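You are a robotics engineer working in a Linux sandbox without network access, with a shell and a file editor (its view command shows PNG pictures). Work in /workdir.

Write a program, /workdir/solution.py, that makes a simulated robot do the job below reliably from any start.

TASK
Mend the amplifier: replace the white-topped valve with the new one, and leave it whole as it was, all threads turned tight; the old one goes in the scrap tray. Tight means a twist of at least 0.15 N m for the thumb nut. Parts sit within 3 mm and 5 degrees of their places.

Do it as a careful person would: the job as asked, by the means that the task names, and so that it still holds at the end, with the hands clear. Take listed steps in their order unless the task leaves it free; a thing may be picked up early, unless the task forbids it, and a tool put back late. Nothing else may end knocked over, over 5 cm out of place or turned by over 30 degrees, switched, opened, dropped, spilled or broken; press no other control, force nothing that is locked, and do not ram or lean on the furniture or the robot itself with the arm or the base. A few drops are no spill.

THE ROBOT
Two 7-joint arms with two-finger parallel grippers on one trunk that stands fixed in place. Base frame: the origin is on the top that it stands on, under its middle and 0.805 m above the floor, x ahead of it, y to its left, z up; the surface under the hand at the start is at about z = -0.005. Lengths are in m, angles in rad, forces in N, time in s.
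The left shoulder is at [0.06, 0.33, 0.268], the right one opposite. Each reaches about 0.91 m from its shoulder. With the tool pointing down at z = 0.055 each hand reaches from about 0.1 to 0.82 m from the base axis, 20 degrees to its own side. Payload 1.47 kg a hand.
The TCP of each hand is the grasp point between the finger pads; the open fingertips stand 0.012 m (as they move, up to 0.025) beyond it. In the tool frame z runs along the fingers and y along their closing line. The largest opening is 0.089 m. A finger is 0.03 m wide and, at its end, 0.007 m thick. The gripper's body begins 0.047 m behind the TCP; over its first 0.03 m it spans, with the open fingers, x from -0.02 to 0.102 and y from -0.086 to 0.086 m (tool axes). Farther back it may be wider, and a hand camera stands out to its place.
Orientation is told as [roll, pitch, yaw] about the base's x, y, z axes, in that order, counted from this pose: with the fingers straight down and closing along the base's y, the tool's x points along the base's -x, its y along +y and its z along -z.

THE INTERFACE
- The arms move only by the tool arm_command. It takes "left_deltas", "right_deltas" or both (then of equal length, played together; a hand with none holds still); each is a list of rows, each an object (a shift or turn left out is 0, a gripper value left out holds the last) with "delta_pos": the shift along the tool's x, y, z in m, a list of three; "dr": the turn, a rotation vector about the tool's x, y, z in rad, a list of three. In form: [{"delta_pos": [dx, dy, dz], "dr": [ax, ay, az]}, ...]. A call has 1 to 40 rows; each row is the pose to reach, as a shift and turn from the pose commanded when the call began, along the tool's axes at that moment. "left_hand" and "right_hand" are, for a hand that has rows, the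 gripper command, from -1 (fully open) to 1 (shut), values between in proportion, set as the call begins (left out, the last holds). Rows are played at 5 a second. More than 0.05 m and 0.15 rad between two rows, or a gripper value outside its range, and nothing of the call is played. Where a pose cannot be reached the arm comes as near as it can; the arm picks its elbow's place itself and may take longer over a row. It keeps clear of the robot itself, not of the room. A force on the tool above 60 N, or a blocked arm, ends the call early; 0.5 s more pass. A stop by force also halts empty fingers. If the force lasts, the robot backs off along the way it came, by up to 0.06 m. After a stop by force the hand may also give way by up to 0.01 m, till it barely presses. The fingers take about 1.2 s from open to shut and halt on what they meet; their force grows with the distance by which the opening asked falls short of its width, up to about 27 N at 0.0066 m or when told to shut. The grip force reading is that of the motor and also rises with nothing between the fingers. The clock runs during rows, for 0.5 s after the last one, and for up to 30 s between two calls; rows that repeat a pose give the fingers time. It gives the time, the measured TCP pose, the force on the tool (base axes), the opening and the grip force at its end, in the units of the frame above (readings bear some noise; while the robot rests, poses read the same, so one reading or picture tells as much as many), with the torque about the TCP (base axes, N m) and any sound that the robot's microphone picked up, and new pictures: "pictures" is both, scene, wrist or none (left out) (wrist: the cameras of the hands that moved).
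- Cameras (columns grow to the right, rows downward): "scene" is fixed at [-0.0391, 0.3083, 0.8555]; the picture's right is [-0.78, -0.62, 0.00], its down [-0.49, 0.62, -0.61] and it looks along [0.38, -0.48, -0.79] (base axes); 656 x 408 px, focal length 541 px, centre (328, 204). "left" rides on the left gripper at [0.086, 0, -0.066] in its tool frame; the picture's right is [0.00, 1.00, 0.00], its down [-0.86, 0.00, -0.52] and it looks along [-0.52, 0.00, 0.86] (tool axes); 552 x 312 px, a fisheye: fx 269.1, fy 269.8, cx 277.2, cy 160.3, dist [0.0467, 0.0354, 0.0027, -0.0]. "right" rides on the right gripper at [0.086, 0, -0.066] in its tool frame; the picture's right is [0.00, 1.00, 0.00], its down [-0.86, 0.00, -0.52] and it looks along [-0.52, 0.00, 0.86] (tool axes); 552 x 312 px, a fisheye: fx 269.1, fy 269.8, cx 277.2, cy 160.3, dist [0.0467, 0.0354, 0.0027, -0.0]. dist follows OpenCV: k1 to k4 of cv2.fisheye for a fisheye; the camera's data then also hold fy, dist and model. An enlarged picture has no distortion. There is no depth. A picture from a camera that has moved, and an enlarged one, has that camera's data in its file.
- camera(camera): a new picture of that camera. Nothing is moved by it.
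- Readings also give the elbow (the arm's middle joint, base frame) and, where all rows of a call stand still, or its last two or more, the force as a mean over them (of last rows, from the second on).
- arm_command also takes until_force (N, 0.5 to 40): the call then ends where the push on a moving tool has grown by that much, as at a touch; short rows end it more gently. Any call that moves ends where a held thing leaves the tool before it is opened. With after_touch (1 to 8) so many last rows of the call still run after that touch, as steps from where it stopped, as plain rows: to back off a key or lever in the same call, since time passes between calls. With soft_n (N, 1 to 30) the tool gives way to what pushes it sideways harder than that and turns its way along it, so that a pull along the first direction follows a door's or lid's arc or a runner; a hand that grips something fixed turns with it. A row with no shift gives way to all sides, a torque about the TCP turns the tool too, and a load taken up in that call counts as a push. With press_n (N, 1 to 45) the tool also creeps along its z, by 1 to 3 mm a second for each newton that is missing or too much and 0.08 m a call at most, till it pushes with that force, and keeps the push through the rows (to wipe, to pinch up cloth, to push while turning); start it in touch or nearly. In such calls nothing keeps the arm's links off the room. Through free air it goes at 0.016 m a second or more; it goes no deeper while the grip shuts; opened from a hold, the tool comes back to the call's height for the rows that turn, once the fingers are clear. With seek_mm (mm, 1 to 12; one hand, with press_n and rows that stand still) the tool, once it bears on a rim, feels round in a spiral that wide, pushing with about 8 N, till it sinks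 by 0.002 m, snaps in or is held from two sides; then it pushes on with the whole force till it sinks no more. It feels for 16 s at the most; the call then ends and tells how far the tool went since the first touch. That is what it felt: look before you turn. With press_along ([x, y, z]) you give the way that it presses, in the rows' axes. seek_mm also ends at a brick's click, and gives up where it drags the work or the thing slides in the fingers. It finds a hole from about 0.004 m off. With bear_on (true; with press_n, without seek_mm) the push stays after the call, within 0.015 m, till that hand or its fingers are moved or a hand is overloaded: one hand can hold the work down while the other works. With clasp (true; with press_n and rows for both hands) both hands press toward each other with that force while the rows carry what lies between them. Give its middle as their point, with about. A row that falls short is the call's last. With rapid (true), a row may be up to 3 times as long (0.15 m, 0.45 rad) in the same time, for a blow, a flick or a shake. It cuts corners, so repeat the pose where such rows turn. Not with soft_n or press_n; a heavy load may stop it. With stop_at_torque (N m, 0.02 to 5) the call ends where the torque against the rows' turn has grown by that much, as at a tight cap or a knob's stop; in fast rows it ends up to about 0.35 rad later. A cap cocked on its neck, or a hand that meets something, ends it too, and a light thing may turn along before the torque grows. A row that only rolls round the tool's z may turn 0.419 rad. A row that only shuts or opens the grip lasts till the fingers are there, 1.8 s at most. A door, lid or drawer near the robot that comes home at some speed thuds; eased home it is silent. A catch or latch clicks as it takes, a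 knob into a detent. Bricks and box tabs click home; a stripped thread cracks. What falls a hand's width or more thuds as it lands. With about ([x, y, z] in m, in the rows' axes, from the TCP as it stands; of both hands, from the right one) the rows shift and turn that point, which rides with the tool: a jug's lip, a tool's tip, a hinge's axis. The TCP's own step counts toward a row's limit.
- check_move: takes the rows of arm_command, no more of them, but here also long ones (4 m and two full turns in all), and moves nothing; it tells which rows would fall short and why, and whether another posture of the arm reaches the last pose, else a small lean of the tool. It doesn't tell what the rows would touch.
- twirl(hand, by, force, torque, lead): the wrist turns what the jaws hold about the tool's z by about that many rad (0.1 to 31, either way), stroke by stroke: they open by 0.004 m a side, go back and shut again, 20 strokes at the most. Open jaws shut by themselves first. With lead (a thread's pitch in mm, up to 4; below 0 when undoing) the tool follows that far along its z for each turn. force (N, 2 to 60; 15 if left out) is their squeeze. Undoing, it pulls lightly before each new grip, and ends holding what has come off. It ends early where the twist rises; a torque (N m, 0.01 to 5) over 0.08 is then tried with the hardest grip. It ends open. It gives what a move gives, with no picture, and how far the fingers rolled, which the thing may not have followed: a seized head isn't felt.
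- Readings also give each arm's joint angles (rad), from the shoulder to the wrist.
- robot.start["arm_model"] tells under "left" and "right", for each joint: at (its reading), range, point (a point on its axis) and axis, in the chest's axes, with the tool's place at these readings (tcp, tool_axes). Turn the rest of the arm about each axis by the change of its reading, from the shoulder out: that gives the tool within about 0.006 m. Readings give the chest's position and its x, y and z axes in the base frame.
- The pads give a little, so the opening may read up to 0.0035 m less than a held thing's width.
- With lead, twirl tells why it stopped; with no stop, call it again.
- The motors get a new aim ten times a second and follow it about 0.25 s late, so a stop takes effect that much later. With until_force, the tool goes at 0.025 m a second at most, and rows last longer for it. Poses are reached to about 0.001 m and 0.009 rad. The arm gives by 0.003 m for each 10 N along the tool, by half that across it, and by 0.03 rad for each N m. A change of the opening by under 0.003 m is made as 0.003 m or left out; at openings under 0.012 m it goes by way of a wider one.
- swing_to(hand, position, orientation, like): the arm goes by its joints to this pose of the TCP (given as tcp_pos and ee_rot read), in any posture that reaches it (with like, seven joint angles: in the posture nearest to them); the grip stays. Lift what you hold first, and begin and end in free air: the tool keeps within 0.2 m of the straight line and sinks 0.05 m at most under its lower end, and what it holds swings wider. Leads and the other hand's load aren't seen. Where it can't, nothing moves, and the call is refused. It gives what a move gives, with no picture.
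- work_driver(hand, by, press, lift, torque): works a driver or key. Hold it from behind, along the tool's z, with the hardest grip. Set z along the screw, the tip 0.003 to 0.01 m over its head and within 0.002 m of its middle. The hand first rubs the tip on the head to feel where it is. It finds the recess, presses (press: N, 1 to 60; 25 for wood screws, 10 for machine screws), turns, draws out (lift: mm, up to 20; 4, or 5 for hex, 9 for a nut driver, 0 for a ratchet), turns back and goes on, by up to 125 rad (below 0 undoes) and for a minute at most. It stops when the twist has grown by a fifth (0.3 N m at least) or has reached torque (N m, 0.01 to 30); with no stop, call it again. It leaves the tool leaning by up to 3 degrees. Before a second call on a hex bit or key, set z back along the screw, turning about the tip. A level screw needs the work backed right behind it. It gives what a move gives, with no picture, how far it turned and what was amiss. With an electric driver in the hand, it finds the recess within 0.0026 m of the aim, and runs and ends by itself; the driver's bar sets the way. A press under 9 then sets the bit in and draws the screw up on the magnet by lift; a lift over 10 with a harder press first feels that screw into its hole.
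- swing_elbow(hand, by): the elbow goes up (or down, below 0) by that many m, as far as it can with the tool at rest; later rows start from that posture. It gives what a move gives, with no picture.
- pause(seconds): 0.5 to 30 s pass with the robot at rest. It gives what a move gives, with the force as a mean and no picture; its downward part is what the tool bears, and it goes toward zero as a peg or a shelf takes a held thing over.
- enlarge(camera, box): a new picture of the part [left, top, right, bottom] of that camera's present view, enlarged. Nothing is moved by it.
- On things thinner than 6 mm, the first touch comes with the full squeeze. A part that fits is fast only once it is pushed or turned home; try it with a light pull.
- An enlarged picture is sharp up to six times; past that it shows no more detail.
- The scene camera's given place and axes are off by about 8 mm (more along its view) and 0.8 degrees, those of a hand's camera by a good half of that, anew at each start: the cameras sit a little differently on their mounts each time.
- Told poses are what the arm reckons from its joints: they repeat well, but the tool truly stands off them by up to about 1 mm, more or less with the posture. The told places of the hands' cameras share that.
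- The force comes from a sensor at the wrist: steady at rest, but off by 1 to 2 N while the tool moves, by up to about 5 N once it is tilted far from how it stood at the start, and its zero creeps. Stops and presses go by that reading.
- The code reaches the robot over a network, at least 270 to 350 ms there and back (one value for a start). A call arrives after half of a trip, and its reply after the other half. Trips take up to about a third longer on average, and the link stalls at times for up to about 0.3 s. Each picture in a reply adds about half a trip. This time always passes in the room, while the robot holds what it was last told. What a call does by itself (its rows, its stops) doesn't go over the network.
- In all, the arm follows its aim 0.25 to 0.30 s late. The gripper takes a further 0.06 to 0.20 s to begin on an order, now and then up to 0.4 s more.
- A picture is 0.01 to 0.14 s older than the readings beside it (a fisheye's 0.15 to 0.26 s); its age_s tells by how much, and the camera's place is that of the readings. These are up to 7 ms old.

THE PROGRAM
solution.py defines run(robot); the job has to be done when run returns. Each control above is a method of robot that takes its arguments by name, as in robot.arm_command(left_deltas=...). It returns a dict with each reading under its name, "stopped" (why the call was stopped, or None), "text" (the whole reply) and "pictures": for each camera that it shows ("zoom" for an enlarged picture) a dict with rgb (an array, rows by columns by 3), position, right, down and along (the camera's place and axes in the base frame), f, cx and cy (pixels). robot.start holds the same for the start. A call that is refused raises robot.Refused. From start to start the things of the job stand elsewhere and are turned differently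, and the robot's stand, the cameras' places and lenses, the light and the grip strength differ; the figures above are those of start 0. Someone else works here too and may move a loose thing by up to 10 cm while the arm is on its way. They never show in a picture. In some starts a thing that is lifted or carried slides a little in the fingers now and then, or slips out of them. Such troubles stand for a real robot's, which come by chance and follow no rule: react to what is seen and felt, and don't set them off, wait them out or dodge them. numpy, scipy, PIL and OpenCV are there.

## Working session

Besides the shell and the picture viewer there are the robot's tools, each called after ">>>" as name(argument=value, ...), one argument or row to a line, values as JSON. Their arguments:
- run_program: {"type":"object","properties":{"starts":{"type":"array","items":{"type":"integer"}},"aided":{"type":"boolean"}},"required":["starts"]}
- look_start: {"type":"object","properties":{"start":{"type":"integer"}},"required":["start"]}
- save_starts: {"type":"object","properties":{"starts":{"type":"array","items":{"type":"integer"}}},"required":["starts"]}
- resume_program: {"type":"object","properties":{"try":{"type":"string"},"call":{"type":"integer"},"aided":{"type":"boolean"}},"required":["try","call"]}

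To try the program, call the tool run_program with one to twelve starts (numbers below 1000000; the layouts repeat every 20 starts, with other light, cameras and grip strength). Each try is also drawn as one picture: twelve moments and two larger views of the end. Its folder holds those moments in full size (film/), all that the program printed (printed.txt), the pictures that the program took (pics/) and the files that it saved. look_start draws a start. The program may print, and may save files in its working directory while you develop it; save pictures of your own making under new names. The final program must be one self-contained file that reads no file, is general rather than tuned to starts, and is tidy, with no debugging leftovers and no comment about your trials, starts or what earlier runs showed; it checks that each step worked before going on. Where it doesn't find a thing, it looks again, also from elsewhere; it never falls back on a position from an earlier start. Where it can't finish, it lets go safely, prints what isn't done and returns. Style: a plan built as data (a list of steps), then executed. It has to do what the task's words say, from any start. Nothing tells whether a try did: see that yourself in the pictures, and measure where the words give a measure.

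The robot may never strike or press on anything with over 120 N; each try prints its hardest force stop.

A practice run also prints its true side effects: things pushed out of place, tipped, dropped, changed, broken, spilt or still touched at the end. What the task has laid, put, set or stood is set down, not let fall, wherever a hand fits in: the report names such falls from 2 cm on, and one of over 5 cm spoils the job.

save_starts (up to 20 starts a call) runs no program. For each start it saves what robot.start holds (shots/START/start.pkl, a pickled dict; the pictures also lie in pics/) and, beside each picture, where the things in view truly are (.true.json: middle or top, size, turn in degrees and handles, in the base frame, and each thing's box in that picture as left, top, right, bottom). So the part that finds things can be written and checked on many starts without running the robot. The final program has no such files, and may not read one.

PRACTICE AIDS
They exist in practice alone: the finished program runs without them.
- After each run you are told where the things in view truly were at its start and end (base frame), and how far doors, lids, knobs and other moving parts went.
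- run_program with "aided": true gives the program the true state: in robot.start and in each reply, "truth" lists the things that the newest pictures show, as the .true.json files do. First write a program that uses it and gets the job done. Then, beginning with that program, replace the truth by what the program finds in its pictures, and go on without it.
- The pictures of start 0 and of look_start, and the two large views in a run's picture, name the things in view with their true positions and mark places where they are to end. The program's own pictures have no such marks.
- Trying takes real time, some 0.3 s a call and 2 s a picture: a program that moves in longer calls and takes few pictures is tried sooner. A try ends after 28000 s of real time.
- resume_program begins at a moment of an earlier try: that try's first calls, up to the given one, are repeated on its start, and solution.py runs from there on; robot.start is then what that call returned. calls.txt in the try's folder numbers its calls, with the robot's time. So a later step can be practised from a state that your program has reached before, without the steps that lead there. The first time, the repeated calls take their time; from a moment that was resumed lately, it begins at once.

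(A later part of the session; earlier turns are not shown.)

>>> run_program(
  starts=[303,304,227,306,311,321,341,312,313,314,315,316],
  aided=true,
)

```text
start 303: the program ran to its end; ended at 1289 s after 611 calls; force stops 0; side effects: none; picture: runs/041_start303/film.png
truly, at the start (base frame, m): valve cage middle [0.357, 0.126, 0.09], turned -93.0 degrees; preamp valve middle [0.359, 0.17, 0.074], turned -93.0 degrees; mains valve middle [0.355, 0.082, 0.078], turned -93.0 degrees; new valve middle [0.215, -0.069, 0.012], turned -8.0 degrees; thumb nut middle [0.362, 0.208, 0.143], turned 1.0 degrees; thumb nut middle [0.353, 0.044, 0.144], turned 177.0 degrees; white-topped valve middle [0.357, 0.126, 0.081], turned -93.0 degrees; scrap tray top [0.356, -0.18, 0.006], turned -93.0 degrees; amplifier middle [0.387, 0.124, 0.074], turned -93.0 degrees; amplifier leaflet middle [0.597, -0.001, 0.136], turned -100.0 degrees; scrap tray middle [0.356, -0.18, 0.014], turned -93.0 degrees; amplifier board middle [0.342, 0.116, 0.007], turned -93.0 degrees; bench tuner switch middle [0.579, 0.389, 0.037], turned to -0.0 degrees (shut 0.0, open 50.0); open wax tin middle [0.428, -0.319, 0.003], turned -93.0 degrees; felt polishing block middle [0.268, -0.31, 0.011], turned -93.0 degrees
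truly, at the end (base frame, m): valve cage middle [0.358, 0.125, 0.09], turned -93.0 degrees; preamp valve middle [0.36, 0.169, 0.074], turned -93.0 degrees; mains valve middle [0.355, 0.081, 0.078], turned -93.0 degrees; new valve middle [0.357, 0.125, 0.081], turned -154.0 degrees; thumb nut middle [0.362, 0.207, 0.142], turned 2.0 degrees; thumb nut middle [0.353, 0.043, 0.142], turned -101.0 degrees; white-topped valve middle [0.358, -0.178, 0.016], turned 167.0 degrees; scrap tray top [0.356, -0.18, 0.006], turned -93.0 degrees; amplifier middle [0.387, 0.124, 0.074], turned -93.0 degrees; amplifier board middle [0.342, 0.116, 0.007], turned -93.0 degrees; bench tuner switch middle [0.579, 0.389, 0.037], turned to -0.0 degrees (shut 0.0, open 50.0)
truly, parts that move: bench tuner switch turns from 0 (shut) to 50 (open) degrees: -0 at the start, -0 to -0 on the way, -0 at the end; battery tester test button slides from 0 (shut) to 4 (open) mm: -0 at the start, -0 to -0 on the way, -0 at the end; height gauge switch turns from 0 (shut) to 50 (open) degrees: -0 at the start, -0 to -0 on the way, -0 at the end; height gauge slider slides from 0 (shut) to 58 (open) mm: 0 at the start, 0 to 0 on the way, 0 at the end
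The amplifier is mended and the old valve is in the scrap tray.
calls 611 clock 1288.9 wall 1910 cpu 54

start 304: the program ran to its end; ended at 1460 s after 679 calls; force stops 0; side effects: none; picture: runs/041_start304/film.png
truly, at the start (base frame, m): valve cage middle [0.329, 0.145, 0.091], turned -96.0 degrees; new valve middle [0.211, 0.003, 0.013], turned 55.0 degrees; thumb nut middle [0.337, 0.227, 0.144], turned -72.0 degrees; thumb nut middle [0.32, 0.064, 0.143], turned 22.0 degrees; scrap tray top [0.311, -0.159, 0.006], turned -96.0 degrees; fret file middle [0.567, 0.052, 0.481], turned -89.0 degrees; guitar slide middle [0.606, 0.237, 0.503], turned -97.0 degrees; guitar slide middle [0.612, 0.294, 0.503], turned -94.0 degrees; guitar slide middle [0.616, 0.357, 0.503], turned -93.0 degrees; amplifier middle [0.358, 0.142, 0.075], turned -96.0 degrees; amplifier leaflet middle [0.58, -0.001, 0.137], turned -95.0 degrees; guitar slide middle [0.678, 0.349, 0.503], turned -98.0 degrees; amplifier board middle [0.313, 0.137, 0.008], turned -96.0 degrees; bench tuner switch middle [0.564, 0.397, 0.038], turned to -0.0 degrees (shut 0.0, open 50.0); scrap tray middle [0.311, -0.159, 0.015], turned -96.0 degrees; open wax tin middle [0.376, -0.302, 0.003], turned -96.0 degrees
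truly, at the end (base frame, m): valve cage middle [0.33, 0.144, 0.091], turned 84.0 degrees; new valve middle [0.329, 0.145, 0.082], turned 175.0 degrees; thumb nut middle [0.338, 0.227, 0.143], turned -93.0 degrees; thumb nut middle [0.321, 0.064, 0.143], turned -80.0 degrees; white-topped valve middle [0.31, -0.156, 0.017], turned 163.0 degrees; scrap tray top [0.311, -0.16, 0.006], turned -96.0 degrees; fret file middle [0.567, 0.052, 0.481], turned -89.0 degrees; guitar slide middle [0.606, 0.237, 0.503], turned -97.0 degrees; guitar slide middle [0.612, 0.294, 0.503], turned -94.0 degrees; amplifier middle [0.359, 0.142, 0.075], turned -96.0 degrees; guitar slide middle [0.616, 0.357, 0.503], turned -93.0 degrees; amplifier board middle [0.313, 0.137, 0.008], turned -96.0 degrees; guitar slide middle [0.678, 0.349, 0.503], turned -98.0 degrees; bench tuner switch middle [0.564, 0.397, 0.038], turned to -0.0 degrees (shut 0.0, open 50.0)
truly, parts that move: bench tuner switch turns from 0 (shut) to 50 (open) degrees: -0 at the start, -0 to -0 on the way, -0 at the end; battery tester test button slides from 0 (shut) to 4 (open) mm: -0 at the start, -0 to -0 on the way, -0 at the end; cloths drawer slides from 0 (shut) to 336 (open) mm: 0 at the start, 0 to 0 on the way, 0 at the end; height gauge switch turns from 0 (shut) to 50 (open) degrees: -0 at the start, -0 to -0 on the way, -0 at the end; height gauge slider slides from 0 (shut) to 58 (open) mm: 0 at the start, 0 to 0 on the way, 0 at the end
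Setback while trying to put the cage on: what was held slipped out
Setback while trying to put the cage on: what was held slipped out
The amplifier is mended and the old valve is in the scrap tray.
calls 679 clock 1459.3 wall 2214 cpu 70

start 227: the program ran to its end; ended at 1348 s after 612 calls; force stops 0; side effects: none; picture: runs/041_start227/film.png
truly, at the start (base frame, m): valve cage middle [0.323, 0.1, 0.093], turned -85.0 degrees; new valve middle [0.379, -0.086, 0.015], turned 50.0 degrees; thumb nut middle [0.316, 0.182, 0.146], turned 163.0 degrees; thumb nut middle [0.33, 0.018, 0.147], turned -146.0 degrees; scrap tray top [0.214, -0.071, 0.009], turned 164.0 degrees; amplifier leaflet middle [0.585, 0.009, 0.139], turned -92.0 degrees; guitar slide middle [0.555, 0.482, 0.506], turned -86.0 degrees; amplifier middle [0.353, 0.103, 0.077], turned -85.0 degrees; scrap tray middle [0.214, -0.071, 0.017], turned 164.0 degrees; amplifier board middle [0.309, 0.089, 0.01], turned -85.0 degrees; bench tuner switch middle [0.505, 0.392, 0.04], turned to -0.0 degrees (shut 0.0, open 50.0); open wax tin middle [0.455, -0.33, 0.006], turned 95.0 degrees; felt polishing block middle [0.296, -0.344, 0.014], turned -85.0 degrees
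truly, at the end (base frame, m): valve cage middle [0.323, 0.1, 0.093], turned -85.0 degrees; new valve middle [0.323, 0.1, 0.084], turned -176.0 degrees; thumb nut middle [0.316, 0.182, 0.145], turned 78.0 degrees; thumb nut middle [0.331, 0.018, 0.145], turned 112.0 degrees; white-topped valve middle [0.213, -0.069, 0.019], turned -36.0 degrees; scrap tray top [0.215, -0.071, 0.009], turned 164.0 degrees; amplifier middle [0.353, 0.103, 0.077], turned -85.0 degrees; guitar slide middle [0.555, 0.482, 0.506], turned -86.0 degrees; amplifier board middle [0.309, 0.089, 0.01], turned -85.0 degrees; bench tuner switch middle [0.505, 0.392, 0.04], turned to -0.0 degrees (shut 0.0, open 50.0); felt polishing block middle [0.296, -0.344, 0.014], turned -85.0 degrees
truly, parts that move: bench tuner switch turns from 0 (shut) to 50 (open) degrees: -0 at the start, -0 to -0 on the way, -0 at the end; battery tester test button slides from 0 (shut) to 4 (open) mm: -0 at the start, -0 to -0 on the way, -0 at the end; cloths drawer slides from 0 (shut) to 336 (open) mm: 26.6 at the start, 26.6 to 26.6 on the way, 26.6 at the end; height gauge switch turns from 0 (shut) to 50 (open) degrees: -0 at the start, -0 to -0 on the way, -0 at the end; strings drawer slides from 0 (shut) to 336 (open) mm: 0 at the start, 0 to 0 on the way, 0 at the end; height gauge slider slides from 0 (shut) to 58 (open) mm: 0 at the start, 0 to 0 on the way, 0 at the end; coil meter range dial turns from 0 (shut) to 140 (open) degrees: 22.5 at the start, 22.5 to 22.5 on the way, 22.5 at the end
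Setback while trying to put the cage on: the cage is not where it was
The amplifier is mended and the old valve is in the scrap tray.
calls 612 clock 1348.3 wall 2060 cpu 64

start 306: the program ran to its end; ended at 1349 s after 640 calls; force stops 0; side effects: none; picture: runs/041_start306/film.png
truly, at the start (base frame, m): valve cage middle [0.315, 0.054, 0.092], turned -87.0 degrees; new valve middle [0.264, -0.206, 0.014], turned 72.0 degrees; thumb nut middle [0.31, 0.136, 0.146], turned -147.0 degrees; thumb nut middle [0.319, -0.028, 0.145], turned -109.0 degrees; scrap tray top [0.368, -0.199, 0.008], turned -47.0 degrees; fret file middle [0.569, 0.011, 0.482], turned -90.0 degrees; guitar slide middle [0.574, 0.189, 0.505], turned -87.0 degrees; guitar slide middle [0.571, 0.247, 0.505], turned -85.0 degrees; guitar slide middle [0.634, 0.192, 0.505], turned -88.0 degrees; rosewood fingerboard blank middle [0.658, 0.01, 0.481], turned -82.0 degrees; guitar slide middle [0.565, 0.309, 0.505], turned -84.0 degrees; guitar slide middle [0.629, 0.25, 0.505], turned -87.0 degrees; guitar slide middle [0.626, 0.311, 0.505], turned -88.0 degrees; guitar slide middle [0.564, 0.367, 0.505], turned -88.0 degrees; scrap tray middle [0.368, -0.199, 0.016], turned -47.0 degrees; amplifier middle [0.345, 0.056, 0.076], turned -87.0 degrees
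truly, at the end (base frame, m): valve cage middle [0.316, 0.054, 0.092], turned -87.0 degrees; new valve middle [0.315, 0.054, 0.083], turned -147.0 degrees; thumb nut middle [0.311, 0.136, 0.144], turned 87.0 degrees; thumb nut middle [0.32, -0.028, 0.144], turned -49.0 degrees; white-topped valve middle [0.37, -0.202, 0.018], turned -26.0 degrees; scrap tray top [0.369, -0.199, 0.008], turned -47.0 degrees; guitar slide middle [0.571, 0.247, 0.505], turned -85.0 degrees; guitar slide middle [0.565, 0.309, 0.505], turned -84.0 degrees; guitar slide middle [0.574, 0.189, 0.505], turned -87.0 degrees; guitar slide middle [0.564, 0.367, 0.505], turned -88.0 degrees; fret file middle [0.569, 0.011, 0.482], turned -90.0 degrees; guitar slide middle [0.629, 0.25, 0.505], turned -87.0 degrees; guitar slide middle [0.626, 0.311, 0.505], turned -88.0 degrees; guitar slide middle [0.634, 0.192, 0.505], turned -88.0 degrees; amplifier middle [0.345, 0.056, 0.076], turned -87.0 degrees; bench tuner switch middle [0.507, 0.34, 0.039], turned to -0.0 degrees (shut 0.0, open 50.0)
truly, parts that move: bench tuner switch turns from 0 (shut) to 50 (open) degrees: -0 at the start, -0 to -0 on the way, -0 at the end; battery tester test button slides from 0 (shut) to 4 (open) mm: -0 at the start, -0 to -0 on the way, -0 at the end; cloths drawer slides from 0 (shut) to 336 (open) mm: 0 at the start, 0 to 0 on the way, 0 at the end; height gauge switch turns from 0 (shut) to 50 (open) degrees: -0 at the start, -0 to -0 on the way, -0 at the end; height gauge slider slides from 0 (shut) to 58 (open) mm: 0 at the start, 0 to 0 on the way, 0 at the end; coil meter range dial turns from 0 (shut) to 140 (open) degrees: 104.5 at the start, 104.5 to 104.5 on the way, 104.5 at the end
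Setback while trying to tighten the left nut: the left nut does not come tight
The amplifier is mended and the old valve is in the scrap tray.
calls 640 clock 1349.2 wall 2036 cpu 61

start 311: the program ran to its end; ended at 1415 s after 715 calls; force stops 0; side effects: none; picture: runs/041_start311/film.png
truly, at the start (base frame, m): valve cage middle [0.298, 0.076, 0.09], turned -86.0 degrees; new valve middle [0.181, -0.097, 0.012], turned 10.0 degrees; thumb nut middle [0.292, 0.158, 0.143], turned -52.0 degrees; thumb nut middle [0.305, -0.006, 0.144], turned 60.0 degrees; scrap tray top [0.294, -0.208, 0.006], turned 165.0 degrees; guitar slide middle [0.55, 0.275, 0.503], turned -83.0 degrees; fret file middle [0.557, 0.025, 0.48], turned -92.0 degrees; guitar slide middle [0.542, 0.337, 0.503], turned -83.0 degrees; guitar slide middle [0.614, 0.222, 0.503], turned -87.0 degrees; guitar slide middle [0.54, 0.396, 0.503], turned -87.0 degrees; guitar slide middle [0.598, 0.4, 0.503], turned -83.0 degrees; guitar slide middle [0.534, 0.456, 0.503], turned -87.0 degrees; amplifier middle [0.328, 0.078, 0.074], turned -86.0 degrees; bench tuner switch middle [0.484, 0.366, 0.037], turned to -0.0 degrees (shut 0.0, open 50.0); guitar slide middle [0.593, 0.462, 0.503], turned -86.0 degrees; amplifier leaflet middle [0.564, -0.04, 0.136], turned -91.0 degrees
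truly, at the end (base frame, m): valve cage middle [0.299, 0.075, 0.09], turned -86.0 degrees; new valve middle [0.298, 0.075, 0.081], turned -147.0 degrees; thumb nut middle [0.292, 0.158, 0.142], turned 78.0 degrees; thumb nut middle [0.305, -0.006, 0.142], turned -134.0 degrees; white-topped valve middle [0.299, -0.208, 0.016], turned 145.0 degrees; scrap tray top [0.294, -0.208, 0.006], turned 165.0 degrees; guitar slide middle [0.55, 0.275, 0.503], turned -83.0 degrees; guitar slide middle [0.554, 0.217, 0.503], turned -86.0 degrees; guitar slide middle [0.542, 0.337, 0.503], turned -83.0 degrees; guitar slide middle [0.54, 0.396, 0.503], turned -87.0 degrees; fret file middle [0.557, 0.025, 0.48], turned -92.0 degrees; guitar slide middle [0.534, 0.456, 0.503], turned -87.0 degrees; guitar slide middle [0.598, 0.4, 0.503], turned -83.0 degrees; amplifier middle [0.329, 0.078, 0.074], turned -85.0 degrees; guitar slide middle [0.593, 0.462, 0.503], turned -86.0 degrees; bench tuner switch middle [0.484, 0.366, 0.037], turned to -0.0 degrees (shut 0.0, open 50.0)
truly, parts that move: bench tuner switch turns from 0 (shut) to 50 (open) degrees: -0 at the start, -0 to -0 on the way, -0 at the end; battery tester test button slides from 0 (shut) to 4 (open) mm: -0 at the start, -0 to -0 on the way, -0 at the end; cloths drawer slides from 0 (shut) to 336 (open) mm: 31.4 at the start, 31.4 to 31.4 on the way, 31.4 at the end; height gauge switch turns from 0 (shut) to 50 (open) degrees: -0 at the start, -0 to -0 on the way, -0 at the end; height gauge slider slides from 0 (shut) to 58 (open) mm: 0 at the start, 0 to 0 on the way, 0 at the end; coil meter range dial turns from 0 (shut) to 140 (open) degrees: 135.3 at the start, 135.3 to 135.3 on the way, 135.3 at the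 end
Setback while trying to put the bar on: the bar is not home
Setback while trying to put the bar on: the studs are seen at the wrong distance
The amplifier is mended and the old valve is in the scrap tray.
calls 715 clock 1414.5 wall 2164 cpu 62

start 321: the program ran to its end; ended at 1256 s after 592 calls; force stops 0; side effects: none; picture: runs/041_start321/film.png
truly, at the start (base frame, m): valve cage middle [0.335, 0.024, 0.093], turned -96.0 degrees; preamp valve middle [0.34, 0.068, 0.077], turned -96.0 degrees; mains valve middle [0.33, -0.02, 0.081], turned -96.0 degrees; new valve middle [0.298, -0.14, 0.015], turned 52.0 degrees; thumb nut middle [0.344, 0.105, 0.145], turned -96.0 degrees; thumb nut middle [0.326, -0.058, 0.145], turned -96.0 degrees; white-topped valve middle [0.335, 0.024, 0.084], turned -96.0 degrees; scrap tray top [0.316, -0.281, 0.008], turned -96.0 degrees; fret rubber middle [0.541, -0.271, 0.488], turned -93.0 degrees; fret file middle [0.585, -0.023, 0.483], turned -109.0 degrees; guitar slide middle [0.613, 0.114, 0.505], turned -97.0 degrees; amplifier middle [0.365, 0.02, 0.077], turned -96.0 degrees; guitar slide middle [0.673, 0.107, 0.505], turned -98.0 degrees; guitar slide middle [0.678, 0.165, 0.505], turned -96.0 degrees; scrap tray middle [0.316, -0.281, 0.017], turned -96.0 degrees; amplifier leaflet middle [0.55, -0.135, 0.139], turned -103.0 degrees
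truly, at the end (base frame, m): keeper bar middle [0.336, 0.024, 0.119], turned -96.0 degrees; valve cage middle [0.381, 0.378, 0.031], turned 100.0 degrees; preamp valve middle [0.341, 0.068, 0.077], turned -96.0 degrees; mains valve middle [0.331, -0.02, 0.081], turned -96.0 degrees; new valve middle [0.336, 0.024, 0.083], turned 173.0 degrees; thumb nut middle [0.454, 0.271, 0.011], turned -124.0 degrees; thumb nut middle [0.45, 0.232, 0.011], turned -104.0 degrees; white-topped valve middle [0.315, -0.281, 0.019], turned -17.0 degrees; scrap tray top [0.317, -0.281, 0.008], turned -96.0 degrees; bench tuner switch middle [0.572, 0.274, 0.04], turned to -0.0 degrees (shut 0.0, open 50.0); battery tester test button middle [0.611, 0.418, 0.037], slid to -0.0 (shut 0.0, open 0.004); nut blank middle [0.532, 0.565, 0.001], turned -96.0 degrees; battery tester middle [0.65, 0.451, 0.06], turned -96.0 degrees; height gauge switch middle [0.663, 0.621, 0.113], turned to -0.0 degrees (shut 0.0, open 50.0); felt polishing block middle [0.221, -0.406, 0.013], turned -96.0 degrees; fret rubber middle [0.541, -0.271, 0.488], turned -93.0 degrees
truly, parts that move: bench tuner switch turns from 0 (shut) to 50 (open) degrees: -0 at the start, -0 to -0 on the way, -0 at the end; battery tester test button slides from 0 (shut) to 4 (open) mm: -0 at the start, -0 to -0 on the way, -0 at the end; height gauge switch turns from 0 (shut) to 50 (open) degrees: -0 at the start, -0 to -0 on the way, -0 at the end; strings drawer slides from 0 (shut) to 336 (open) mm: 0 at the start, 0 to 0 on the way, 0 at the end; height gauge slider slides from 0 (shut) to 58 (open) mm: 0 at the start, 0 to 0 on the way, 0 at the end
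Setback while trying to test: the place is out of reach
Setback while trying to test: the place is out of reach
Setback while trying to test: the place is out of reach
Setback while trying to test: the place is out of reach
Setback while trying to test: the place is out of reach
Setback while trying to test: the place is out of reach
Setback while trying to test: the place is out of reach
Setback while trying to test: the place is out of reach
calls 592 clock 1247.1 wall 1741 cpu 149

start 341: the program ran to its end; ended at 1277 s after 591 calls; force stops 0; side effects: none; picture: runs/041_start341/film.png
truly, at the start (base frame, m): valve cage middle [0.335, 0.024, 0.093], turned -96.0 degrees; preamp valve middle [0.34, 0.068, 0.077], turned -96.0 degrees; mains valve middle [0.33, -0.02, 0.081], turned -96.0 degrees; new valve middle [0.298, -0.14, 0.015], turned 52.0 degrees; thumb nut middle [0.344, 0.105, 0.145], turned -96.0 degrees; thumb nut middle [0.326, -0.058, 0.145], turned -96.0 degrees; white-topped valve middle [0.335, 0.024, 0.084], turned -96.0 degrees; scrap tray top [0.316, -0.281, 0.008], turned -96.0 degrees; fret rubber middle [0.541, -0.271, 0.488], turned -93.0 degrees; fret file middle [0.585, -0.023, 0.483], turned -109.0 degrees; guitar slide middle [0.613, 0.114, 0.505], turned -97.0 degrees; guitar slide middle [0.619, 0.171, 0.505], turned -94.0 degrees; amplifier middle [0.365, 0.02, 0.077], turned -96.0 degrees; guitar slide middle [0.624, 0.234, 0.505], turned -94.0 degrees; punch stand middle [0.617, -0.376, 0.501], turned 83.0 degrees; guitar slide middle [0.673, 0.107, 0.505], turned -98.0 degrees
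truly, at the end (base frame, m): valve cage middle [0.525, 0.42, 0.028], turned 91.0 degrees; preamp valve middle [0.34, 0.068, 0.077], turned -96.0 degrees; thumb nut middle [0.454, 0.271, 0.011], turned -123.0 degrees; thumb nut middle [0.45, 0.233, 0.011], turned -103.0 degrees; white-topped valve middle [0.317, -0.283, 0.019], turned -17.0 degrees; scrap tray top [0.317, -0.28, 0.008], turned -96.0 degrees; amplifier middle [0.365, 0.021, 0.077], turned -96.0 degrees; felt polishing block middle [0.221, -0.406, 0.013], turned -96.0 degrees; bench tuner switch middle [0.572, 0.274, 0.04], turned to -0.0 degrees (shut 0.0, open 50.0); amplifier board middle [0.32, 0.016, 0.01], turned -96.0 degrees; open wax tin middle [0.38, -0.424, 0.005], turned -96.0 degrees
truly, parts that move: bench tuner switch turns from 0 (shut) to 50 (open) degrees: -0 at the start, -0 to -0 on the way, -0 at the end; battery tester test button slides from 0 (shut) to 4 (open) mm: -0 at the start, -0 to -0 on the way, -0 at the end; height gauge switch turns from 0 (shut) to 50 (open) degrees: -0 at the start, -0 to -0 on the way, -0 at the end; height gauge slider slides from 0 (shut) to 58 (open) mm: 0 at the start, 0 to 0 on the way, 0 at the end
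Setback while trying to put the cage on: the arm was stopped: stopped in row 6 (left hand): the arm was blocked (hand on something outside); the commanded pose is now the measured one
Setback while trying to put the cage on: the hand is caught
Setback while trying to put the cage on: the cage is not where it was
Setback while trying to put the cage on: what was held slipped out
Setback while trying to put the cage on: the arm was stopped: stopped in row 25 (left hand): the arm was blocked (hand on something outside); the commanded pose is now the measured one
Not done: put the cage on; set the right nut on; tighten the right nut; set the left nut on; tighten the left nut; see that the old valve is still in the tray; take the hands clear
calls 591 clock 1276.8 wall 1733 cpu 133

start 312: the program ran to its end; ended at 1439 s after 685 calls; force stops 0; side effects: none; picture: runs/041_start312/film.png
truly, at the start (base frame, m): valve cage middle [0.333, 0.122, 0.094], turned -96.0 degrees; preamp valve middle [0.338, 0.165, 0.078], turned -96.0 degrees; mains valve middle [0.328, 0.078, 0.083], turned -96.0 degrees; new valve middle [0.249, 0.052, 0.016], turned -47.0 degrees; thumb nut middle [0.342, 0.203, 0.146], turned -96.0 degrees; thumb nut middle [0.324, 0.04, 0.146], turned -96.0 degrees; white-topped valve middle [0.333, 0.122, 0.085], turned -96.0 degrees; scrap tray top [0.315, -0.183, 0.01], turned -96.0 degrees; fret file middle [0.558, 0.007, 0.485], turned -99.0 degrees; guitar slide middle [0.617, 0.27, 0.507], turned -94.0 degrees; guitar slide middle [0.611, 0.213, 0.507], turned -97.0 degrees; guitar slide middle [0.621, 0.333, 0.507], turned -93.0 degrees; rosewood fingerboard blank middle [0.651, 0.041, 0.483], turned -100.0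 degrees; guitar slide middle [0.63, 0.391, 0.507], turned -98.0 degrees; amplifier leaflet middle [0.58, -0.014, 0.14], turned -91.0 degrees; guitar slide middle [0.676, 0.264, 0.507], turned -96.0 degrees
truly, at the end (base frame, m): valve cage middle [0.333, 0.122, 0.094], turned -96.0 degrees; preamp valve middle [0.337, 0.166, 0.078], turned -96.0 degrees; mains valve middle [0.328, 0.078, 0.083], turned -96.0 degrees; new valve middle [0.332, 0.122, 0.085], turned -157.0 degrees; thumb nut middle [0.341, 0.204, 0.146], turned 51.0 degrees; thumb nut middle [0.323, 0.041, 0.146], turned 87.0 degrees; white-topped valve middle [0.319, -0.181, 0.02], turned 164.0 degrees; scrap tray top [0.316, -0.183, 0.01], turned -96.0 degrees; guitar slide middle [0.611, 0.213, 0.507], turned -97.0 degrees; guitar slide middle [0.617, 0.27, 0.507], turned -94.0 degrees; amplifier middle [0.362, 0.119, 0.078], turned -96.0 degrees; fret file middle [0.558, 0.007, 0.485], turned -99.0 degrees; guitar slide middle [0.621, 0.333, 0.507], turned -93.0 degrees; amplifier board middle [0.318, 0.113, 0.011], turned -96.0 degrees; guitar slide middle [0.63, 0.391, 0.507], turned -98.0 degrees; guitar slide middle [0.671, 0.206, 0.507], turned -97.0 degrees
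truly, parts that move: bench tuner switch turns from 0 (shut) to 50 (open) degrees: -0 at the start, -0 to -0 on the way, -0 at the end; cloths drawer slides from 0 (shut) to 336 (open) mm: 0 at the start, 0 to 0 on the way, 0 at the end; battery tester test button slides from 0 (shut) to 4 (open) mm: -0 at the start, -0 to -0 on the way, -0 at the end; height gauge switch turns from 0 (shut) to 50 (open) degrees: -0 at the start, -0 to -0 on the way, -0 at the end; height gauge slider slides from 0 (shut) to 58 (open) mm: 0 at the start, 0 to 0 on the way, 0 at the end
Setback while trying to put the bar on: what was held slipped out
Setback while trying to set the right nut on: the right nut is not where it was
The amplifier is mended and the old valve is in the scrap tray.
calls 685 clock 1438.5 wall 2119 cpu 58

start 313: the program ran to its end; ended at 1377 s after 646 calls; force stops 0; side effects: none; picture: runs/041_start313/film.png
truly, at the start (base frame, m): valve cage middle [0.288, 0.131, 0.093], turned -97.0 degrees; preamp valve middle [0.293, 0.175, 0.077], turned -97.0 degrees; mains valve middle [0.283, 0.088, 0.081], turned -97.0 degrees; new valve middle [0.267, -0.042, 0.015], turned 43.0 degrees; thumb nut middle [0.298, 0.213, 0.145], turned -97.0 degrees; thumb nut middle [0.279, 0.05, 0.146], turned 16.0 degrees; white-topped valve middle [0.288, 0.131, 0.084], turned -97.0 degrees; scrap tray top [0.239, -0.147, 0.009], turned -142.0 degrees; fret rubber middle [0.484, -0.182, 0.488], turned -102.0 degrees; punch stand middle [0.565, -0.251, 0.502], turned 76.0 degrees; pin punch middle [0.57, -0.231, 0.549], turned 76.0 degrees; guitar slide middle [0.566, 0.221, 0.506], turned -97.0 degrees; guitar slide middle [0.573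, 0.278, 0.506], turned -94.0 degrees; fret file middle [0.53, 0.076, 0.483], turned -98.0 degrees; centre punch middle [0.56, -0.27, 0.549], turned 76.0 degrees; fret setter middle [0.55, -0.309, 0.549], turned 76.0 degrees
truly, at the end (base frame, m): valve cage middle [0.289, 0.131, 0.093], turned -96.0 degrees; preamp valve middle [0.293, 0.176, 0.077], turned -97.0 degrees; mains valve middle [0.283, 0.088, 0.081], turned -97.0 degrees; new valve middle [0.288, 0.132, 0.084], turned 173.0 degrees; thumb nut middle [0.298, 0.213, 0.145], turned 55.0 degrees; thumb nut middle [0.279, 0.051, 0.145], turned 24.0 degrees; white-topped valve middle [0.237, -0.143, 0.019], turned 178.0 degrees; scrap tray top [0.239, -0.146, 0.009], turned -142.0 degrees; fret file middle [0.53, 0.076, 0.483], turned -98.0 degrees; guitar slide middle [0.566, 0.221, 0.506], turned -97.0 degrees; guitar slide middle [0.573, 0.278, 0.506], turned -94.0 degrees; amplifier middle [0.318, 0.129, 0.077], turned -97.0 degrees; guitar slide middle [0.626, 0.214, 0.506], turned -98.0 degrees; amplifier board middle [0.272, 0.124, 0.01], turned -97.0 degrees; bench tuner switch middle [0.526, 0.381, 0.04], turned to -0.0 degrees (shut 0.0, open 50.0)
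truly, parts that move: bench tuner switch turns from 0 (shut) to 50 (open) degrees: -0 at the start, -0 to -0 on the way, -0 at the end; battery tester test button slides from 0 (shut) to 4 (open) mm: -0 at the start, -0 to -0 on the way, -0 at the end; height gauge switch turns from 0 (shut) to 50 (open) degrees: -0 at the start, -0 to -0 on the way, -0 at the end; height gauge slider slides from 0 (shut) to 58 (open) mm: 0 at the start, 0 to 0 on the way, 0 at the end
The amplifier is mended and the old valve is in the scrap tray.
calls 646 clock 1376.7 wall 2106 cpu 59

start 314: the program ran to its end; ended at 1426 s after 650 calls; force stops 0; side effects: none; picture: runs/041_start314/film.png
truly, at the start (base frame, m): valve cage middle [0.321, 0.053, 0.091], turned -86.0 degrees; new valve middle [0.22, 0.052, 0.013], turned 37.0 degrees; thumb nut middle [0.315, 0.135, 0.143], turned -86.0 degrees; thumb nut middle [0.327, -0.029, 0.143], turned -86.0 degrees; scrap tray top [0.296, -0.24, 0.006], turned -135.0 degrees; guitar slide middle [0.577, 0.193, 0.503], turned -86.0 degrees; fret file middle [0.573, -0.037, 0.481], turned -81.0 degrees; guitar slide middle [0.637, 0.197, 0.503], turned -87.0 degrees; amplifier middle [0.351, 0.055, 0.075], turned -86.0 degrees; punch stand middle [0.68, -0.281, 0.499], turned 93.0 degrees; guitar slide middle [0.621, 0.376, 0.503], turned -83.0 degrees; amplifier board middle [0.307, 0.042, 0.008], turned -86.0 degrees; amplifier leaflet middle [0.602, -0.039, 0.137], turned -88.0 degrees; scrap tray middle [0.296, -0.24, 0.015], turned -135.0 degrees; bench tuner switch middle [0.507, 0.342, 0.038], turned to -0.0 degrees (shut 0.0, open 50.0)
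truly, at the end (base frame, m): valve cage middle [0.322, 0.053, 0.091], turned -86.0 degrees; new valve middle [0.322, 0.053, 0.081], turned -147.0 degrees; thumb nut middle [0.316, 0.135, 0.143], turned -157.0 degrees; thumb nut middle [0.328, -0.029, 0.143], turned -122.0 degrees; white-topped valve middle [0.295, -0.24, 0.017], turned -36.0 degrees; scrap tray top [0.298, -0.24, 0.006], turned -135.0 degrees; guitar slide middle [0.577, 0.193, 0.503], turned -86.0 degrees; guitar slide middle [0.621, 0.376, 0.503], turned -83.0 degrees; amplifier middle [0.352, 0.055, 0.075], turned -86.0 degrees; fret file middle [0.573, -0.037, 0.481], turned -81.0 degrees; bench tuner switch middle [0.507, 0.342, 0.038], turned to -0.0 degrees (shut 0.0, open 50.0); amplifier board middle [0.308, 0.042, 0.008], turned -86.0 degrees; felt polishing block middle [0.288, -0.391, 0.011], turned -86.0 degrees
truly, parts that move: bench tuner switch turns from 0 (shut) to 50 (open) degrees: -0 at the start, -0 to -0 on the way, -0 at the end; battery tester test button slides from 0 (shut) to 4 (open) mm: -0 at the start, -0 to -0 on the way, -0 at the end; height gauge switch turns from 0 (shut) to 50 (open) degrees: -0 at the start, -0 to -0 on the way, -0 at the end; height gauge slider slides from 0 (shut) to 58 (open) mm: 0 at the start, 0 to 0 on the way, 0 at the end
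Setback while trying to put the bar on: the bar is not where it was
The amplifier is mended and the old valve is in the scrap tray.
calls 650 clock 1425.9 wall 2087 cpu 53

start 315: the program ran to its end; ended at 1280 s after 608 calls; force stops 0; side effects: none; picture: runs/041_start315/film.png
truly, at the start (base frame, m): 
truly, at the end (base frame, m): keeper bar middle [0.342, 0.004, 0.115], turned -92.0 degrees; valve cage middle [0.344, 0.438, 0.023], turned 95.0 degrees; preamp valve middle [0.343, 0.049, 0.072], turned -92.0 degrees; mains valve middle [0.34, -0.039, 0.076], turned -92.0 degrees; new valve middle [0.342, 0.005, 0.079], turned -153.0 degrees; thumb nut middle [0.442, 0.26, 0.006], turned -125.0 degrees; thumb nut middle [0.439, 0.219, 0.006], turned 109.0 degrees; white-topped valve middle [0.195, -0.139, 0.014], turned -43.0 degrees; nut blank middle [0.497, 0.559, -0.003], turned -92.0 degrees; battery tester test button middle [0.587, 0.418, 0.032], slid to -0.0 (shut 0.0, open 0.004); nine-volt battery middle [0.269, 0.721, 0.003], turned -92.0 degrees; bench tuner switch middle [0.559, 0.272, 0.035], turned to -0.0 degrees (shut 0.0, open 50.0); nine-volt battery middle [0.321, 0.754, 0.003], turned -92.0 degrees; battery tray middle [0.295, 0.757, -0.001], turned -92.0 degrees; felt polishing block middle [0.26, -0.433, 0.009], turned -92.0 degrees; height gauge slider middle [0.619, 0.675, 0.108], slid to 0.0 (shut 0.0, open 0.058)
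truly, parts that move: bench tuner switch turns from 0 (shut) to 50 (open) degrees: -0 at the start, -0 to -0 on the way, -0 at the end; battery tester test button slides from 0 (shut) to 4 (open) mm: -0 at the start, -0 to -0 on the way, -0 at the end; height gauge switch turns from 0 (shut) to 50 (open) degrees: -0 at the start, -0 to -0 on the way, -0 at the end; height gauge slider slides from 0 (shut) to 58 (open) mm: 0 at the start, 0 to 0 on the way, 0 at the end
Setback while trying to test: the place is out of reach
Setback while trying to test: the place is out of reach
Setback while trying to test: the place is out of reach
Setback while trying to test: the place is out of reach
Setback while trying to test: the place is out of reach
Setback while trying to test: the place is out of reach
Setback while trying to test: the place is out of reach
Setback while trying to test: the place is out of reach
calls 608 clock 1268.1 wall 1812 cpu 154

start 316: the program ran to its end; ended at 1336 s after 601 calls; force stops 0; side effects: none; picture: runs/041_start316/film.png
truly, at the start (base frame, m): valve cage middle [0.317, 0.074, 0.092], turned -86.0 degrees; new valve middle [0.193, 0.008, 0.014], turned -21.0 degrees; thumb nut middle [0.312, 0.156, 0.144], turned -86.0 degrees; thumb nut middle [0.322, -0.008, 0.145], turned -95.0 degrees; scrap tray top [0.341, -0.196, 0.007], turned 146.0 degrees; fret file middle [0.574, -0.003, 0.482], turned -84.0 degrees; amplifier middle [0.347, 0.076, 0.076], turned -86.0 degrees; amplifier leaflet middle [0.583, 0.004, 0.138], turned -90.0 degrees; amplifier board middle [0.303, 0.063, 0.009], turned -86.0 degrees; scrap tray middle [0.341, -0.196, 0.016], turned 146.0 degrees; bench tuner switch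 middle [0.507, 0.362, 0.039], turned to -0.0 degrees (shut 0.0, open 50.0); open wax tin middle [0.439, -0.359, 0.004], turned -86.0 degrees
truly, at the end (base frame, m): valve cage middle [0.318, 0.074, 0.092], turned -87.0 degrees; new valve middle [0.318, 0.074, 0.082], turned -147.0 degrees; thumb nut middle [0.313, 0.156, 0.144], turned -161.0 degrees; thumb nut middle [0.323, -0.008, 0.144], turned -38.0 degrees; white-topped valve middle [0.343, -0.195, 0.017], turned -14.0 degrees; scrap tray top [0.342, -0.196, 0.007], turned 146.0 degrees; guitar slide middle [0.571, 0.269, 0.504], turned -84.0 degrees; guitar slide middle [0.565, 0.331, 0.504], turned -84.0 degrees; guitar slide middle [0.575, 0.211, 0.504], turned -87.0 degrees; fret file middle [0.574, -0.003, 0.482], turned -84.0 degrees; amplifier middle [0.348, 0.076, 0.076], turned -86.0 degrees; bench tuner switch middle [0.507, 0.362, 0.039], turned to -0.0 degrees (shut 0.0, open 50.0); amplifier board middle [0.304, 0.063, 0.009], turned -86.0 degrees; felt polishing block middle [0.279, -0.369, 0.012], turned -86.0 degrees
truly, parts that move: bench tuner switch turns from 0 (shut) to 50 (open) degrees: -0 at the start, -0 to -0 on the way, -0 at the end; battery tester test button slides from 0 (shut) to 4 (open) mm: -0 at the start, -0 to -0 on the way, -0 at the end; cloths drawer slides from 0 (shut) to 336 (open) mm: 0 at the start, 0 to 0 on the way, 0 at the end; height gauge switch turns from 0 (shut) to 50 (open) degrees: -0 at the start, -0 to -0 on the way, -0 at the end; strings drawer slides from 0 (shut) to 336 (open) mm: 0 at the start, 0 to 0 on the way, 0 at the end; height gauge slider slides from 0 (shut) to 58 (open) mm: 0 at the start, 0 to 0 on the way, 0 at the end
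The amplifier is mended and the old valve is in the scrap tray.
calls 601 clock 1335.8 wall 1990 cpu 55
```

```bash
cd /workdir; for s in 321 315 341; do echo "== $s"; sed -n '/===== put the cage on/,$p' runs/041_start$s/notes.txt | grep -E "TIPPED|STOOD|DROP|pinch|SETBACK|see \(0.0455|chose .* -?[01]\.[1-9][0-9]* +-?[0-9.]+ *\]" | cut -c1-150 | head -30; done
```

```text
== 321
[420 869.5] TIPPED -1
[421 869.5] DROP cage amp frame [0.016 0.567 0.018] -19.0 tilt 90 [-0.005, 0.049]
[427 880.3] see (0.0455, 0.097) 0.9969 [-0.48 -2.58 -9.33] [2. 4. 4.] [0.4138 0.5876 0.0485]
[428 880.3] chose 0.0107 [ 0.392   0.7707  0.0669 -2.6709  0.401  -0.1392]
[432 898.6] see (0.0455, 0.097) 0.9816 [-0.01 -0.39 -0.02] [-4. -1. -1.] [0.4134 0.5877 0.0484]
[435 907.3] pinch 0.0 0.7974
[439 911.5] chose 0.006 [ 0.4493  0.4838  0.0491  0.9753  1.1436 -0.1283]
[450 944.1] STOOD
[451 944.1] DROP cage amp frame [-0.007  0.57   0.037] 173.0 tilt 0 [-0.005, 0.086]
[474 987.9] TIPPED 1
[475 987.9] DROP cage amp frame [0.011 0.538 0.018] -174.0 tilt 90 [-0.005, 0.049]
[481 998.6] see (0.0455, 0.097) 1.0 [-0.59  2.74 -9.03] [-4. -2. -3.] [0.4066 0.5586 0.0488]
[482 998.6] chose 0.0107 [ 0.4851  0.5279  0.0677  1.1385 -0.416  -0.0441]
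[486 1016.9] see (0.0455, 0.097) 0.9814 [-0.12 -0.02 -0.05] [ 6. -4.  1.] [0.4066 0.5585 0.0487]
[489 1025.4] pinch 0.0 0.1474
[493 1029.6] chose 0.006 [ 0.4493  0.4838  0.0491  0.9753  1.1436 -0.1283]
[504 1058.7] STOOD
[505 1058.7] DROP cage amp frame [-0.007  0.569  0.037] 173.0 tilt 0 [-0.005, 0.086]
[530 1107.5] TIPPED -1
[531 1107.5] DROP cage amp frame [0.006 0.356 0.027] 100.0 tilt 90 [0.004, 0.058]
[537 1116.1] see (0.0455, 0.097) 0.9778 [-0.39 -0.06 -0.06] [-6.  1. -7.] [0.3818 0.3784 0.0577]
[537 1116.1] SETBACK test the place is out of reach
[542 1133.5] see (0.0455, 0.097) 0.1124 [ 0.12  6.31 -4.2 ] [-0.  0. 34.] [0.3367 0.0312 0.1336]
[546 1138.1] see (0.0455, 0.097) 0.9871 [-0.1  -0.14 -0.08] [-6.  4. -0.] [0.3819 0.3786 0.0577]
[546 1138.1] SETBACK test the place is out of reach
[551 1155.5] see (0.0455, 0.097) 0.1301 [ 0.65  6.47 -4.29] [-0.  0. 36.] [0.3372 0.0313 0.1335]
[555 1160.0] see (0.0455, 0.097) 0.973 [-0.12  0.07 -0.1 ] [-7.  2. -0.] [0.382  0.3785 0.0577]
[555 1160.0] SETBACK test the place is out of reach
[560 1177.5] see (0.0455, 0.097) 0.1278 [-2.75  6.77 -4.08] [ -0.  -0. -29.] [0.3339 0.032  0.1337]
[564 1182.1] see (0.0455, 0.097) 0.9835 [-0.3  -0.56 -0.15] [-6.  3. -0.] [0.3816 0.3783 0.0577]
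== 315
[421 870.2] TIPPED -1
[422 870.2] DROP cage amp frame [-0.023  0.537  0.018] -6.0 tilt 90 [-0.009, 0.045]
[428 881.1] see (0.0455, 0.097) 0.9938 [ 0.24 -2.28 -9.19] [ 3. -3. -4.] [0.3386 0.5425 0.0444]
[429 881.1] chose 0.0107 [ 0.2939  0.802   0.0629 -2.4714  0.4143 -0.0439]
[433 899.9] see (0.0455, 0.097) 0.9922 [ 0.58 -0.46  0.09] [-1.  8. -1.] [0.338  0.5419 0.0445]
[440 913.4] pinch 0.0 -0.0498
[444 917.7] chose 0.006 [ 0.4138  0.494   0.0449  1.0407  1.15   -0.0416]
[455 950.5] STOOD
[456 950.5] DROP cage amp frame [-0.009  0.569  0.036] 177.0 tilt 0 [-0.009, 0.081]
[481 996.9] TIPPED 1
[482 996.9] DROP cage amp frame [-0.007  0.565  0.018] 169.0 tilt 90 [-0.009, 0.045]
[488 1007.7] see (0.0455, 0.097) 1.0 [-0.36  2.61 -8.95] [-4. -3.  7.] [0.3559 0.5699 0.0447]
[489 1007.7] chose 0.0107 [ 0.4383  0.5664  0.0636  0.8204 -0.4109  0.0727]
[493 1025.9] see (0.0455, 0.097) 0.9788 [-0.11  0.72  0.04] [ 4. -0. -1.] [0.3551 0.57   0.0447]
[496 1034.3] pinch 0.0 0.0643
[500 1038.6] chose 0.006 [ 0.4138  0.494   0.0449  1.0407  1.15   -0.0416]
[511 1068.2] STOOD
[512 1068.2] DROP cage amp frame [-0.008  0.57   0.036] 178.0 tilt 0 [-0.009, 0.081]
[538 1119.0] TIPPED -1
[539 1119.0] DROP cage amp frame [-0.013  0.433  0.023] 95.0 tilt 90 [-0.009, 0.055]
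[545 1128.6] see (0.0455, 0.097) 0.9693 [ 1.12 -0.76 -4.76] [45.  8.  9.] [0.3448 0.4391 0.0488]
[546 1128.6] SETBACK test the place is out of reach
[551 1147.1] see (0.0455, 0.097) 0.1054 [-1.4   7.24 -2.14] [ 0.  0. 42.] [0.3406 0.0117 0.1315]
[555 1152.1] see (0.0455, 0.097) 0.9877 [ 0.52 -0.28 -4.39] [43.  2. -2.] [0.3451 0.4394 0.0492]
[556 1152.1] SETBACK test the place is out of reach
[561 1170.5] see (0.0455, 0.097) 0.1108 [-0.69  7.07 -2.16] [-0.  0. 53.] [0.3413 0.0115 0.1314]
[565 1175.6] see (0.0455, 0.097) 0.9907 [ 0.53 -0.43 -4.45] [43.  2.  0.] [0.3454 0.4391 0.0492]
[566 1175.6] SETBACK test the place is out of reach
[571 1194.7] see (0.0455, 0.097) 0.1149 [-0.32  7.36 -2.08] [-0.  0. 56.] [0.3417 0.0117 0.1315]
[575 1199.8] see (0.0455, 0.097) 0.9877 [ 0.08 -0.12 -4.45] [43.  3. -0.] [0.3453 0.4392 0.0491]
== 341
[411 864.5] TIPPED 1
[412 864.5] DROP cage amp frame [-0.026  0.559  0.018] -9.0 tilt 90 [-0.005, 0.049]
[418 875.3] see (0.0455, 0.097) 1.0 [-0.09  2.61 -8.66] [-7. -5.  1.] [0.3743 0.5819 0.0495]
[419 875.3] chose 0.0107 [ 0.461   0.5694  0.0687  0.8343 -0.41    0.0618]
[423 893.9] see (0.0455, 0.097) 0.9964 [-0.29  0.6   0.17] [7. 1. 0.] [0.3736 0.5817 0.0497]
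[426 902.5] pinch 0.0 0.4121
[430 906.7] chose 0.006 [ 0.4495  0.4807  0.0495  0.9757  1.1433 -0.1314]
[441 935.7] STOOD
[442 935.7] DROP cage amp frame [-0.009  0.572  0.037] -7.0 tilt 0 [-0.005, 0.086]
[469 984.1] TIPPED -1
[470 984.1] DROP cage amp frame [-0.016  0.539  0.018] -1.0 tilt 90 [-0.005, 0.049]
[476 994.9] see (0.0455, 0.097) 0.8956 [-0.37 -1.47 -8.44] [ 2. -5.  3.] [0.395  0.5609 0.0498]
[477 994.9] chose 0.0107 [ 0.3439  0.7085  0.0683 -2.2973  0.4149 -0.0096]
[481 1012.8] see (0.0455, 0.097) 0.9908 [  0.88 -13.1   -0.33] [3. 6. 0.] [0.3819 0.5602 0.0494]
[487 1025.1] pinch 0.0 -0.3753
[491 1029.4] chose 0.006 [ 0.4495  0.4807  0.0495  0.9757  1.1433 -0.1314]
[502 1061.4] STOOD
[503 1061.4] DROP cage amp frame [-0.009  0.567  0.037] 173.0 tilt 0 [-0.005, 0.086]
[524 1102.6] SETBACK put the cage on the arm was stopped: stopped in row 6 (left hand): the arm was blocked (hand on something outside); the commanded
[528 1107.9] SETBACK put the cage on the hand is caught
[542 1136.8] SETBACK put the cage on the cage is not where it was
[570 1195.7] SETBACK put the cage on what was held slipped out
[585 1247.2] see (0.0455, 0.097) 0.9805 [-0.62 -0.47 -2.12] [ 62.   7. -11.] [0.526  0.4206 0.0561]
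[587 1266.2] SETBACK put the cage on the arm was stopped: stopped in row 25 (left hand): the arm was blocked (hand on something outside); the commande
```

```bash
cd /workdir && grep -E "twists|SETBACK" runs/041_start306/notes.txt | cut -c1-260; echo; sed -n '/===== put the bar on/,/===== put the cage on/p' runs/041_start311/notes.txt | grep -v "\]    \. " | grep -v "check every" | cut -c1-135 | head -44; echo; sed -n '/===== put the cage on/,/===== set the right/p' runs/041_start304/notes.txt | grep -E "SETBACK|chose|pinch" | cut -c1-120
```

```text
[496 1067.7] twists [ 0.    0.   -0.05 -0.04  0.2   0.26  0.31]
[593 1231.1] twists [ 0.    0.   -0.01 -0.01 -0.02 -0.01  0.   -0.01 -0.02  0.    0.   -0.01 -0.02 -0.01 -0.01  0.   -0.01  0.    0.    0.    0.    0.    0.   -0.01 -0.01  0.01  0.    0.01]
[593 1231.1] SETBACK tighten the left nut the left nut does not come tight
[628 1326.0] twists [0.   0.   0.31 0.27]

[345 722.0] ===== put the bar on
[346 726.3] swing from [ 0.637 -0.44   0.15   2.332  0.068  1.25  -0.744]
[349 730.1] see (0.005, 0.005) 0.8889 [-0.32 -0.01 -0.  ] [-0. -0.  0.] [0.2922 0.1585 0.1465]
[350 730.1] see (0.005, 0.005) 0.9715 [-0.26  0.21 -0.  ] [-0. -0.  0.] [ 0.3052 -0.0048  0.1465]
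[350 730.1] amp [0.2987 0.0768 0.1465] 0.0795 0.0015 span 0.1638
[351 730.1] chose 0.0121 [ 0.2686  0.3458  0.0271 -0.2672  0.     -0.    ]
[355 741.0] see (0.011, 0.09) 1.0 [-1.21  0.74  0.3 ] [-0. -0.  1.] [0.3119 0.4198 0.0094]
[366 761.6] see (0.011, 0.09) 0.9035 [-0.26 -0.49  0.4 ] [ 3. -0. -2.] [0.2988 0.0761 0.1796]
[368 761.6] held bar [-0.24 -0.54  0.5 ] [ 1. -1.  0.]
[375 776.0] offer [0. 0. 0.] sunk 7.1037
[380 785.0] see (0.005, 0.005) 0.8796 [-0.04 -0.74 -0.  ] [-0. -0.  0.] [0.2922 0.1579 0.1465]
[381 785.0] see (0.005, 0.005) 0.9745 [-0.03 -0.07 -0.  ] [-0.  0.  0.] [ 0.3052 -0.0049  0.1465]
[381 785.0] amp [0.2987 0.0765 0.1465] 0.0796 0.0015 span 0.1633
[383 787.6] see (0.011, 0.09) 0.7515 [0.13 0.06 2.92] [-0. -0.  3.] [0.2988 0.0769 0.1234]
[383 787.6] SETBACK put the bar on the bar is not home
[388 793.5] see (0.011, 0.09) 0.7859 [0.03 0.05 3.83] [-0.  0.  2.] [0.2987 0.0769 0.1243]
[400 808.0] trace 0.8159 [0.0003 0.0005 0.1203] 0.0005 -0.0093 0.0222
[401 808.0] chose 0.0125 [ 0.3476 -0.8127  0.1398 -0.678  -0.0093 -0.0007]
[410 826.6] chose 0.005 [ 0.2669  0.3399  0.0275 -0.2603 -0.      0.    ]
[418 844.6] chose 0.0121 [ 0.2669  0.3399  0.0275 -0.2603  0.      0.    ]
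[422 852.4] see (0.011, 0.09) 1.0 [-0.76  1.55  0.06] [-0. -0.  5.] [0.31   0.4181 0.0096]
[437 878.0] see (0.011, 0.09) 0.9281 [-0.47  0.33  0.31] [-2. -0.  1.] [0.2989 0.0776 0.1806]
[439 878.0] held bar [-0.23  0.16  0.43] [-3. -1.  2.]
[449 896.1] offer [0. 0. 0.] sunk 6.2703
[454 905.4] see (0.005, 0.005) 0.8889 [ 0.05 -0.48 -0.  ] [-0. -0.  0.] [0.2922 0.1581 0.1465]
[455 905.4] see (0.005, 0.005) 0.3907 [ 0.93 -0.41 -0.  ] [-0. -0.  0.] [ 0.3061 -0.0052  0.1465]
[457 907.9] see (0.005, 0.005) 0.9167 [ 0.15 -0.44 -0.  ] [ 0. -0. -0.] [0.2923 0.1582 0.1465]
[458 907.9] see (0.005, 0.005) 0.4757 [ 0.97 -0.32 -0.  ] [ 0. -0.  0.] [ 0.3062 -0.0051  0.1465]
[460 910.6] see (0.005, 0.005) 0.6897 [ 0.18 -0.55 -0.  ] [-0.  0. -0.] [0.2924 0.1581 0.1465]
[461 910.6] see (0.005, 0.005) 0.5868 [-20.24 -69.39   0.  ] [ 0.  0. -0.] [ 0.2905 -0.0757  0.1465]
[461 910.6] amp [0.2914 0.0412 0.1465] -0.0079 0.0015 span 0.2337
[461 910.6] SETBACK put the bar on the studs are seen at the wrong distance
[466 917.0] see (0.005, 0.005) 0.8889 [-0.05 -0.36 -0.  ] [-0. -0.  0.] [0.2921 0.1582 0.1465]
[467 917.0] see (0.005, 0.005) 0.8899 [ 0.01 -0.14 -0.  ] [-0.  0.  0.] [ 0.3052 -0.005   0.1465]
[467 917.0] amp [0.2987 0.0766 0.1465] 0.08 0.0015 span 0.1638
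[468 917.0] chose 0.0121 [ 0.348  -0.8146  0.1385 -0.6766  0.      0.    ]
[470 920.4] see (0.011, 0.09) 0.9103 [-0.09 -0.45 -0.04] [-0. -0. -2.] [0.2986 0.0764 0.1205]
[480 938.8] see (0.011, 0.09) 0.8978 [-0.15  0.13 -0.26] [-2. -0. -5.] [0.2982 0.0769 0.1797]
[482 938.8] held bar [-0.23  0.09 -0.35] [-4. -1. -4.]
[487 950.5] offer [0. 0. 0.] sunk 6.45
[492 959.7] see (0.005, 0.005) 0.8796 [ 0.2  -0.16 -0.  ] [-0. -0.  0.] [0.2923 0.1583 0.1465]
[493 959.7] see (0.005, 0.005) 0.9649 [ 0.14  0.24 -0.  ] [-0.  0. -0.] [ 0.3053 -0.0048  0.1465]
[493 959.7] amp [0.2988 0.0768 0.1465] 0.0796 0.0015 span 0.1636
[495 962.2] see (0.011, 0.09) 0.901 [-0.2  -0.58 -0.19] [-0. -0.  3.] [0.2986 0.0764 0.1203]

[394 832.0] chose 0.0184 [ 0.4991  0.874   0.0807 -0.9845 -0.0029 -0.0171]
[410 867.4] SETBACK put the cage on what was held slipped out
[420 879.1] chose 0.0183 [ 0.3005  0.1873  0.0881 -1.5761  0.0013 -0.0036]
[438 919.9] SETBACK put the cage on what was held slipped out
[449 935.7] chose 0.0165 [ 0.4214  0.794   0.0804  0.6429 -0.0098 -0.0307]
```

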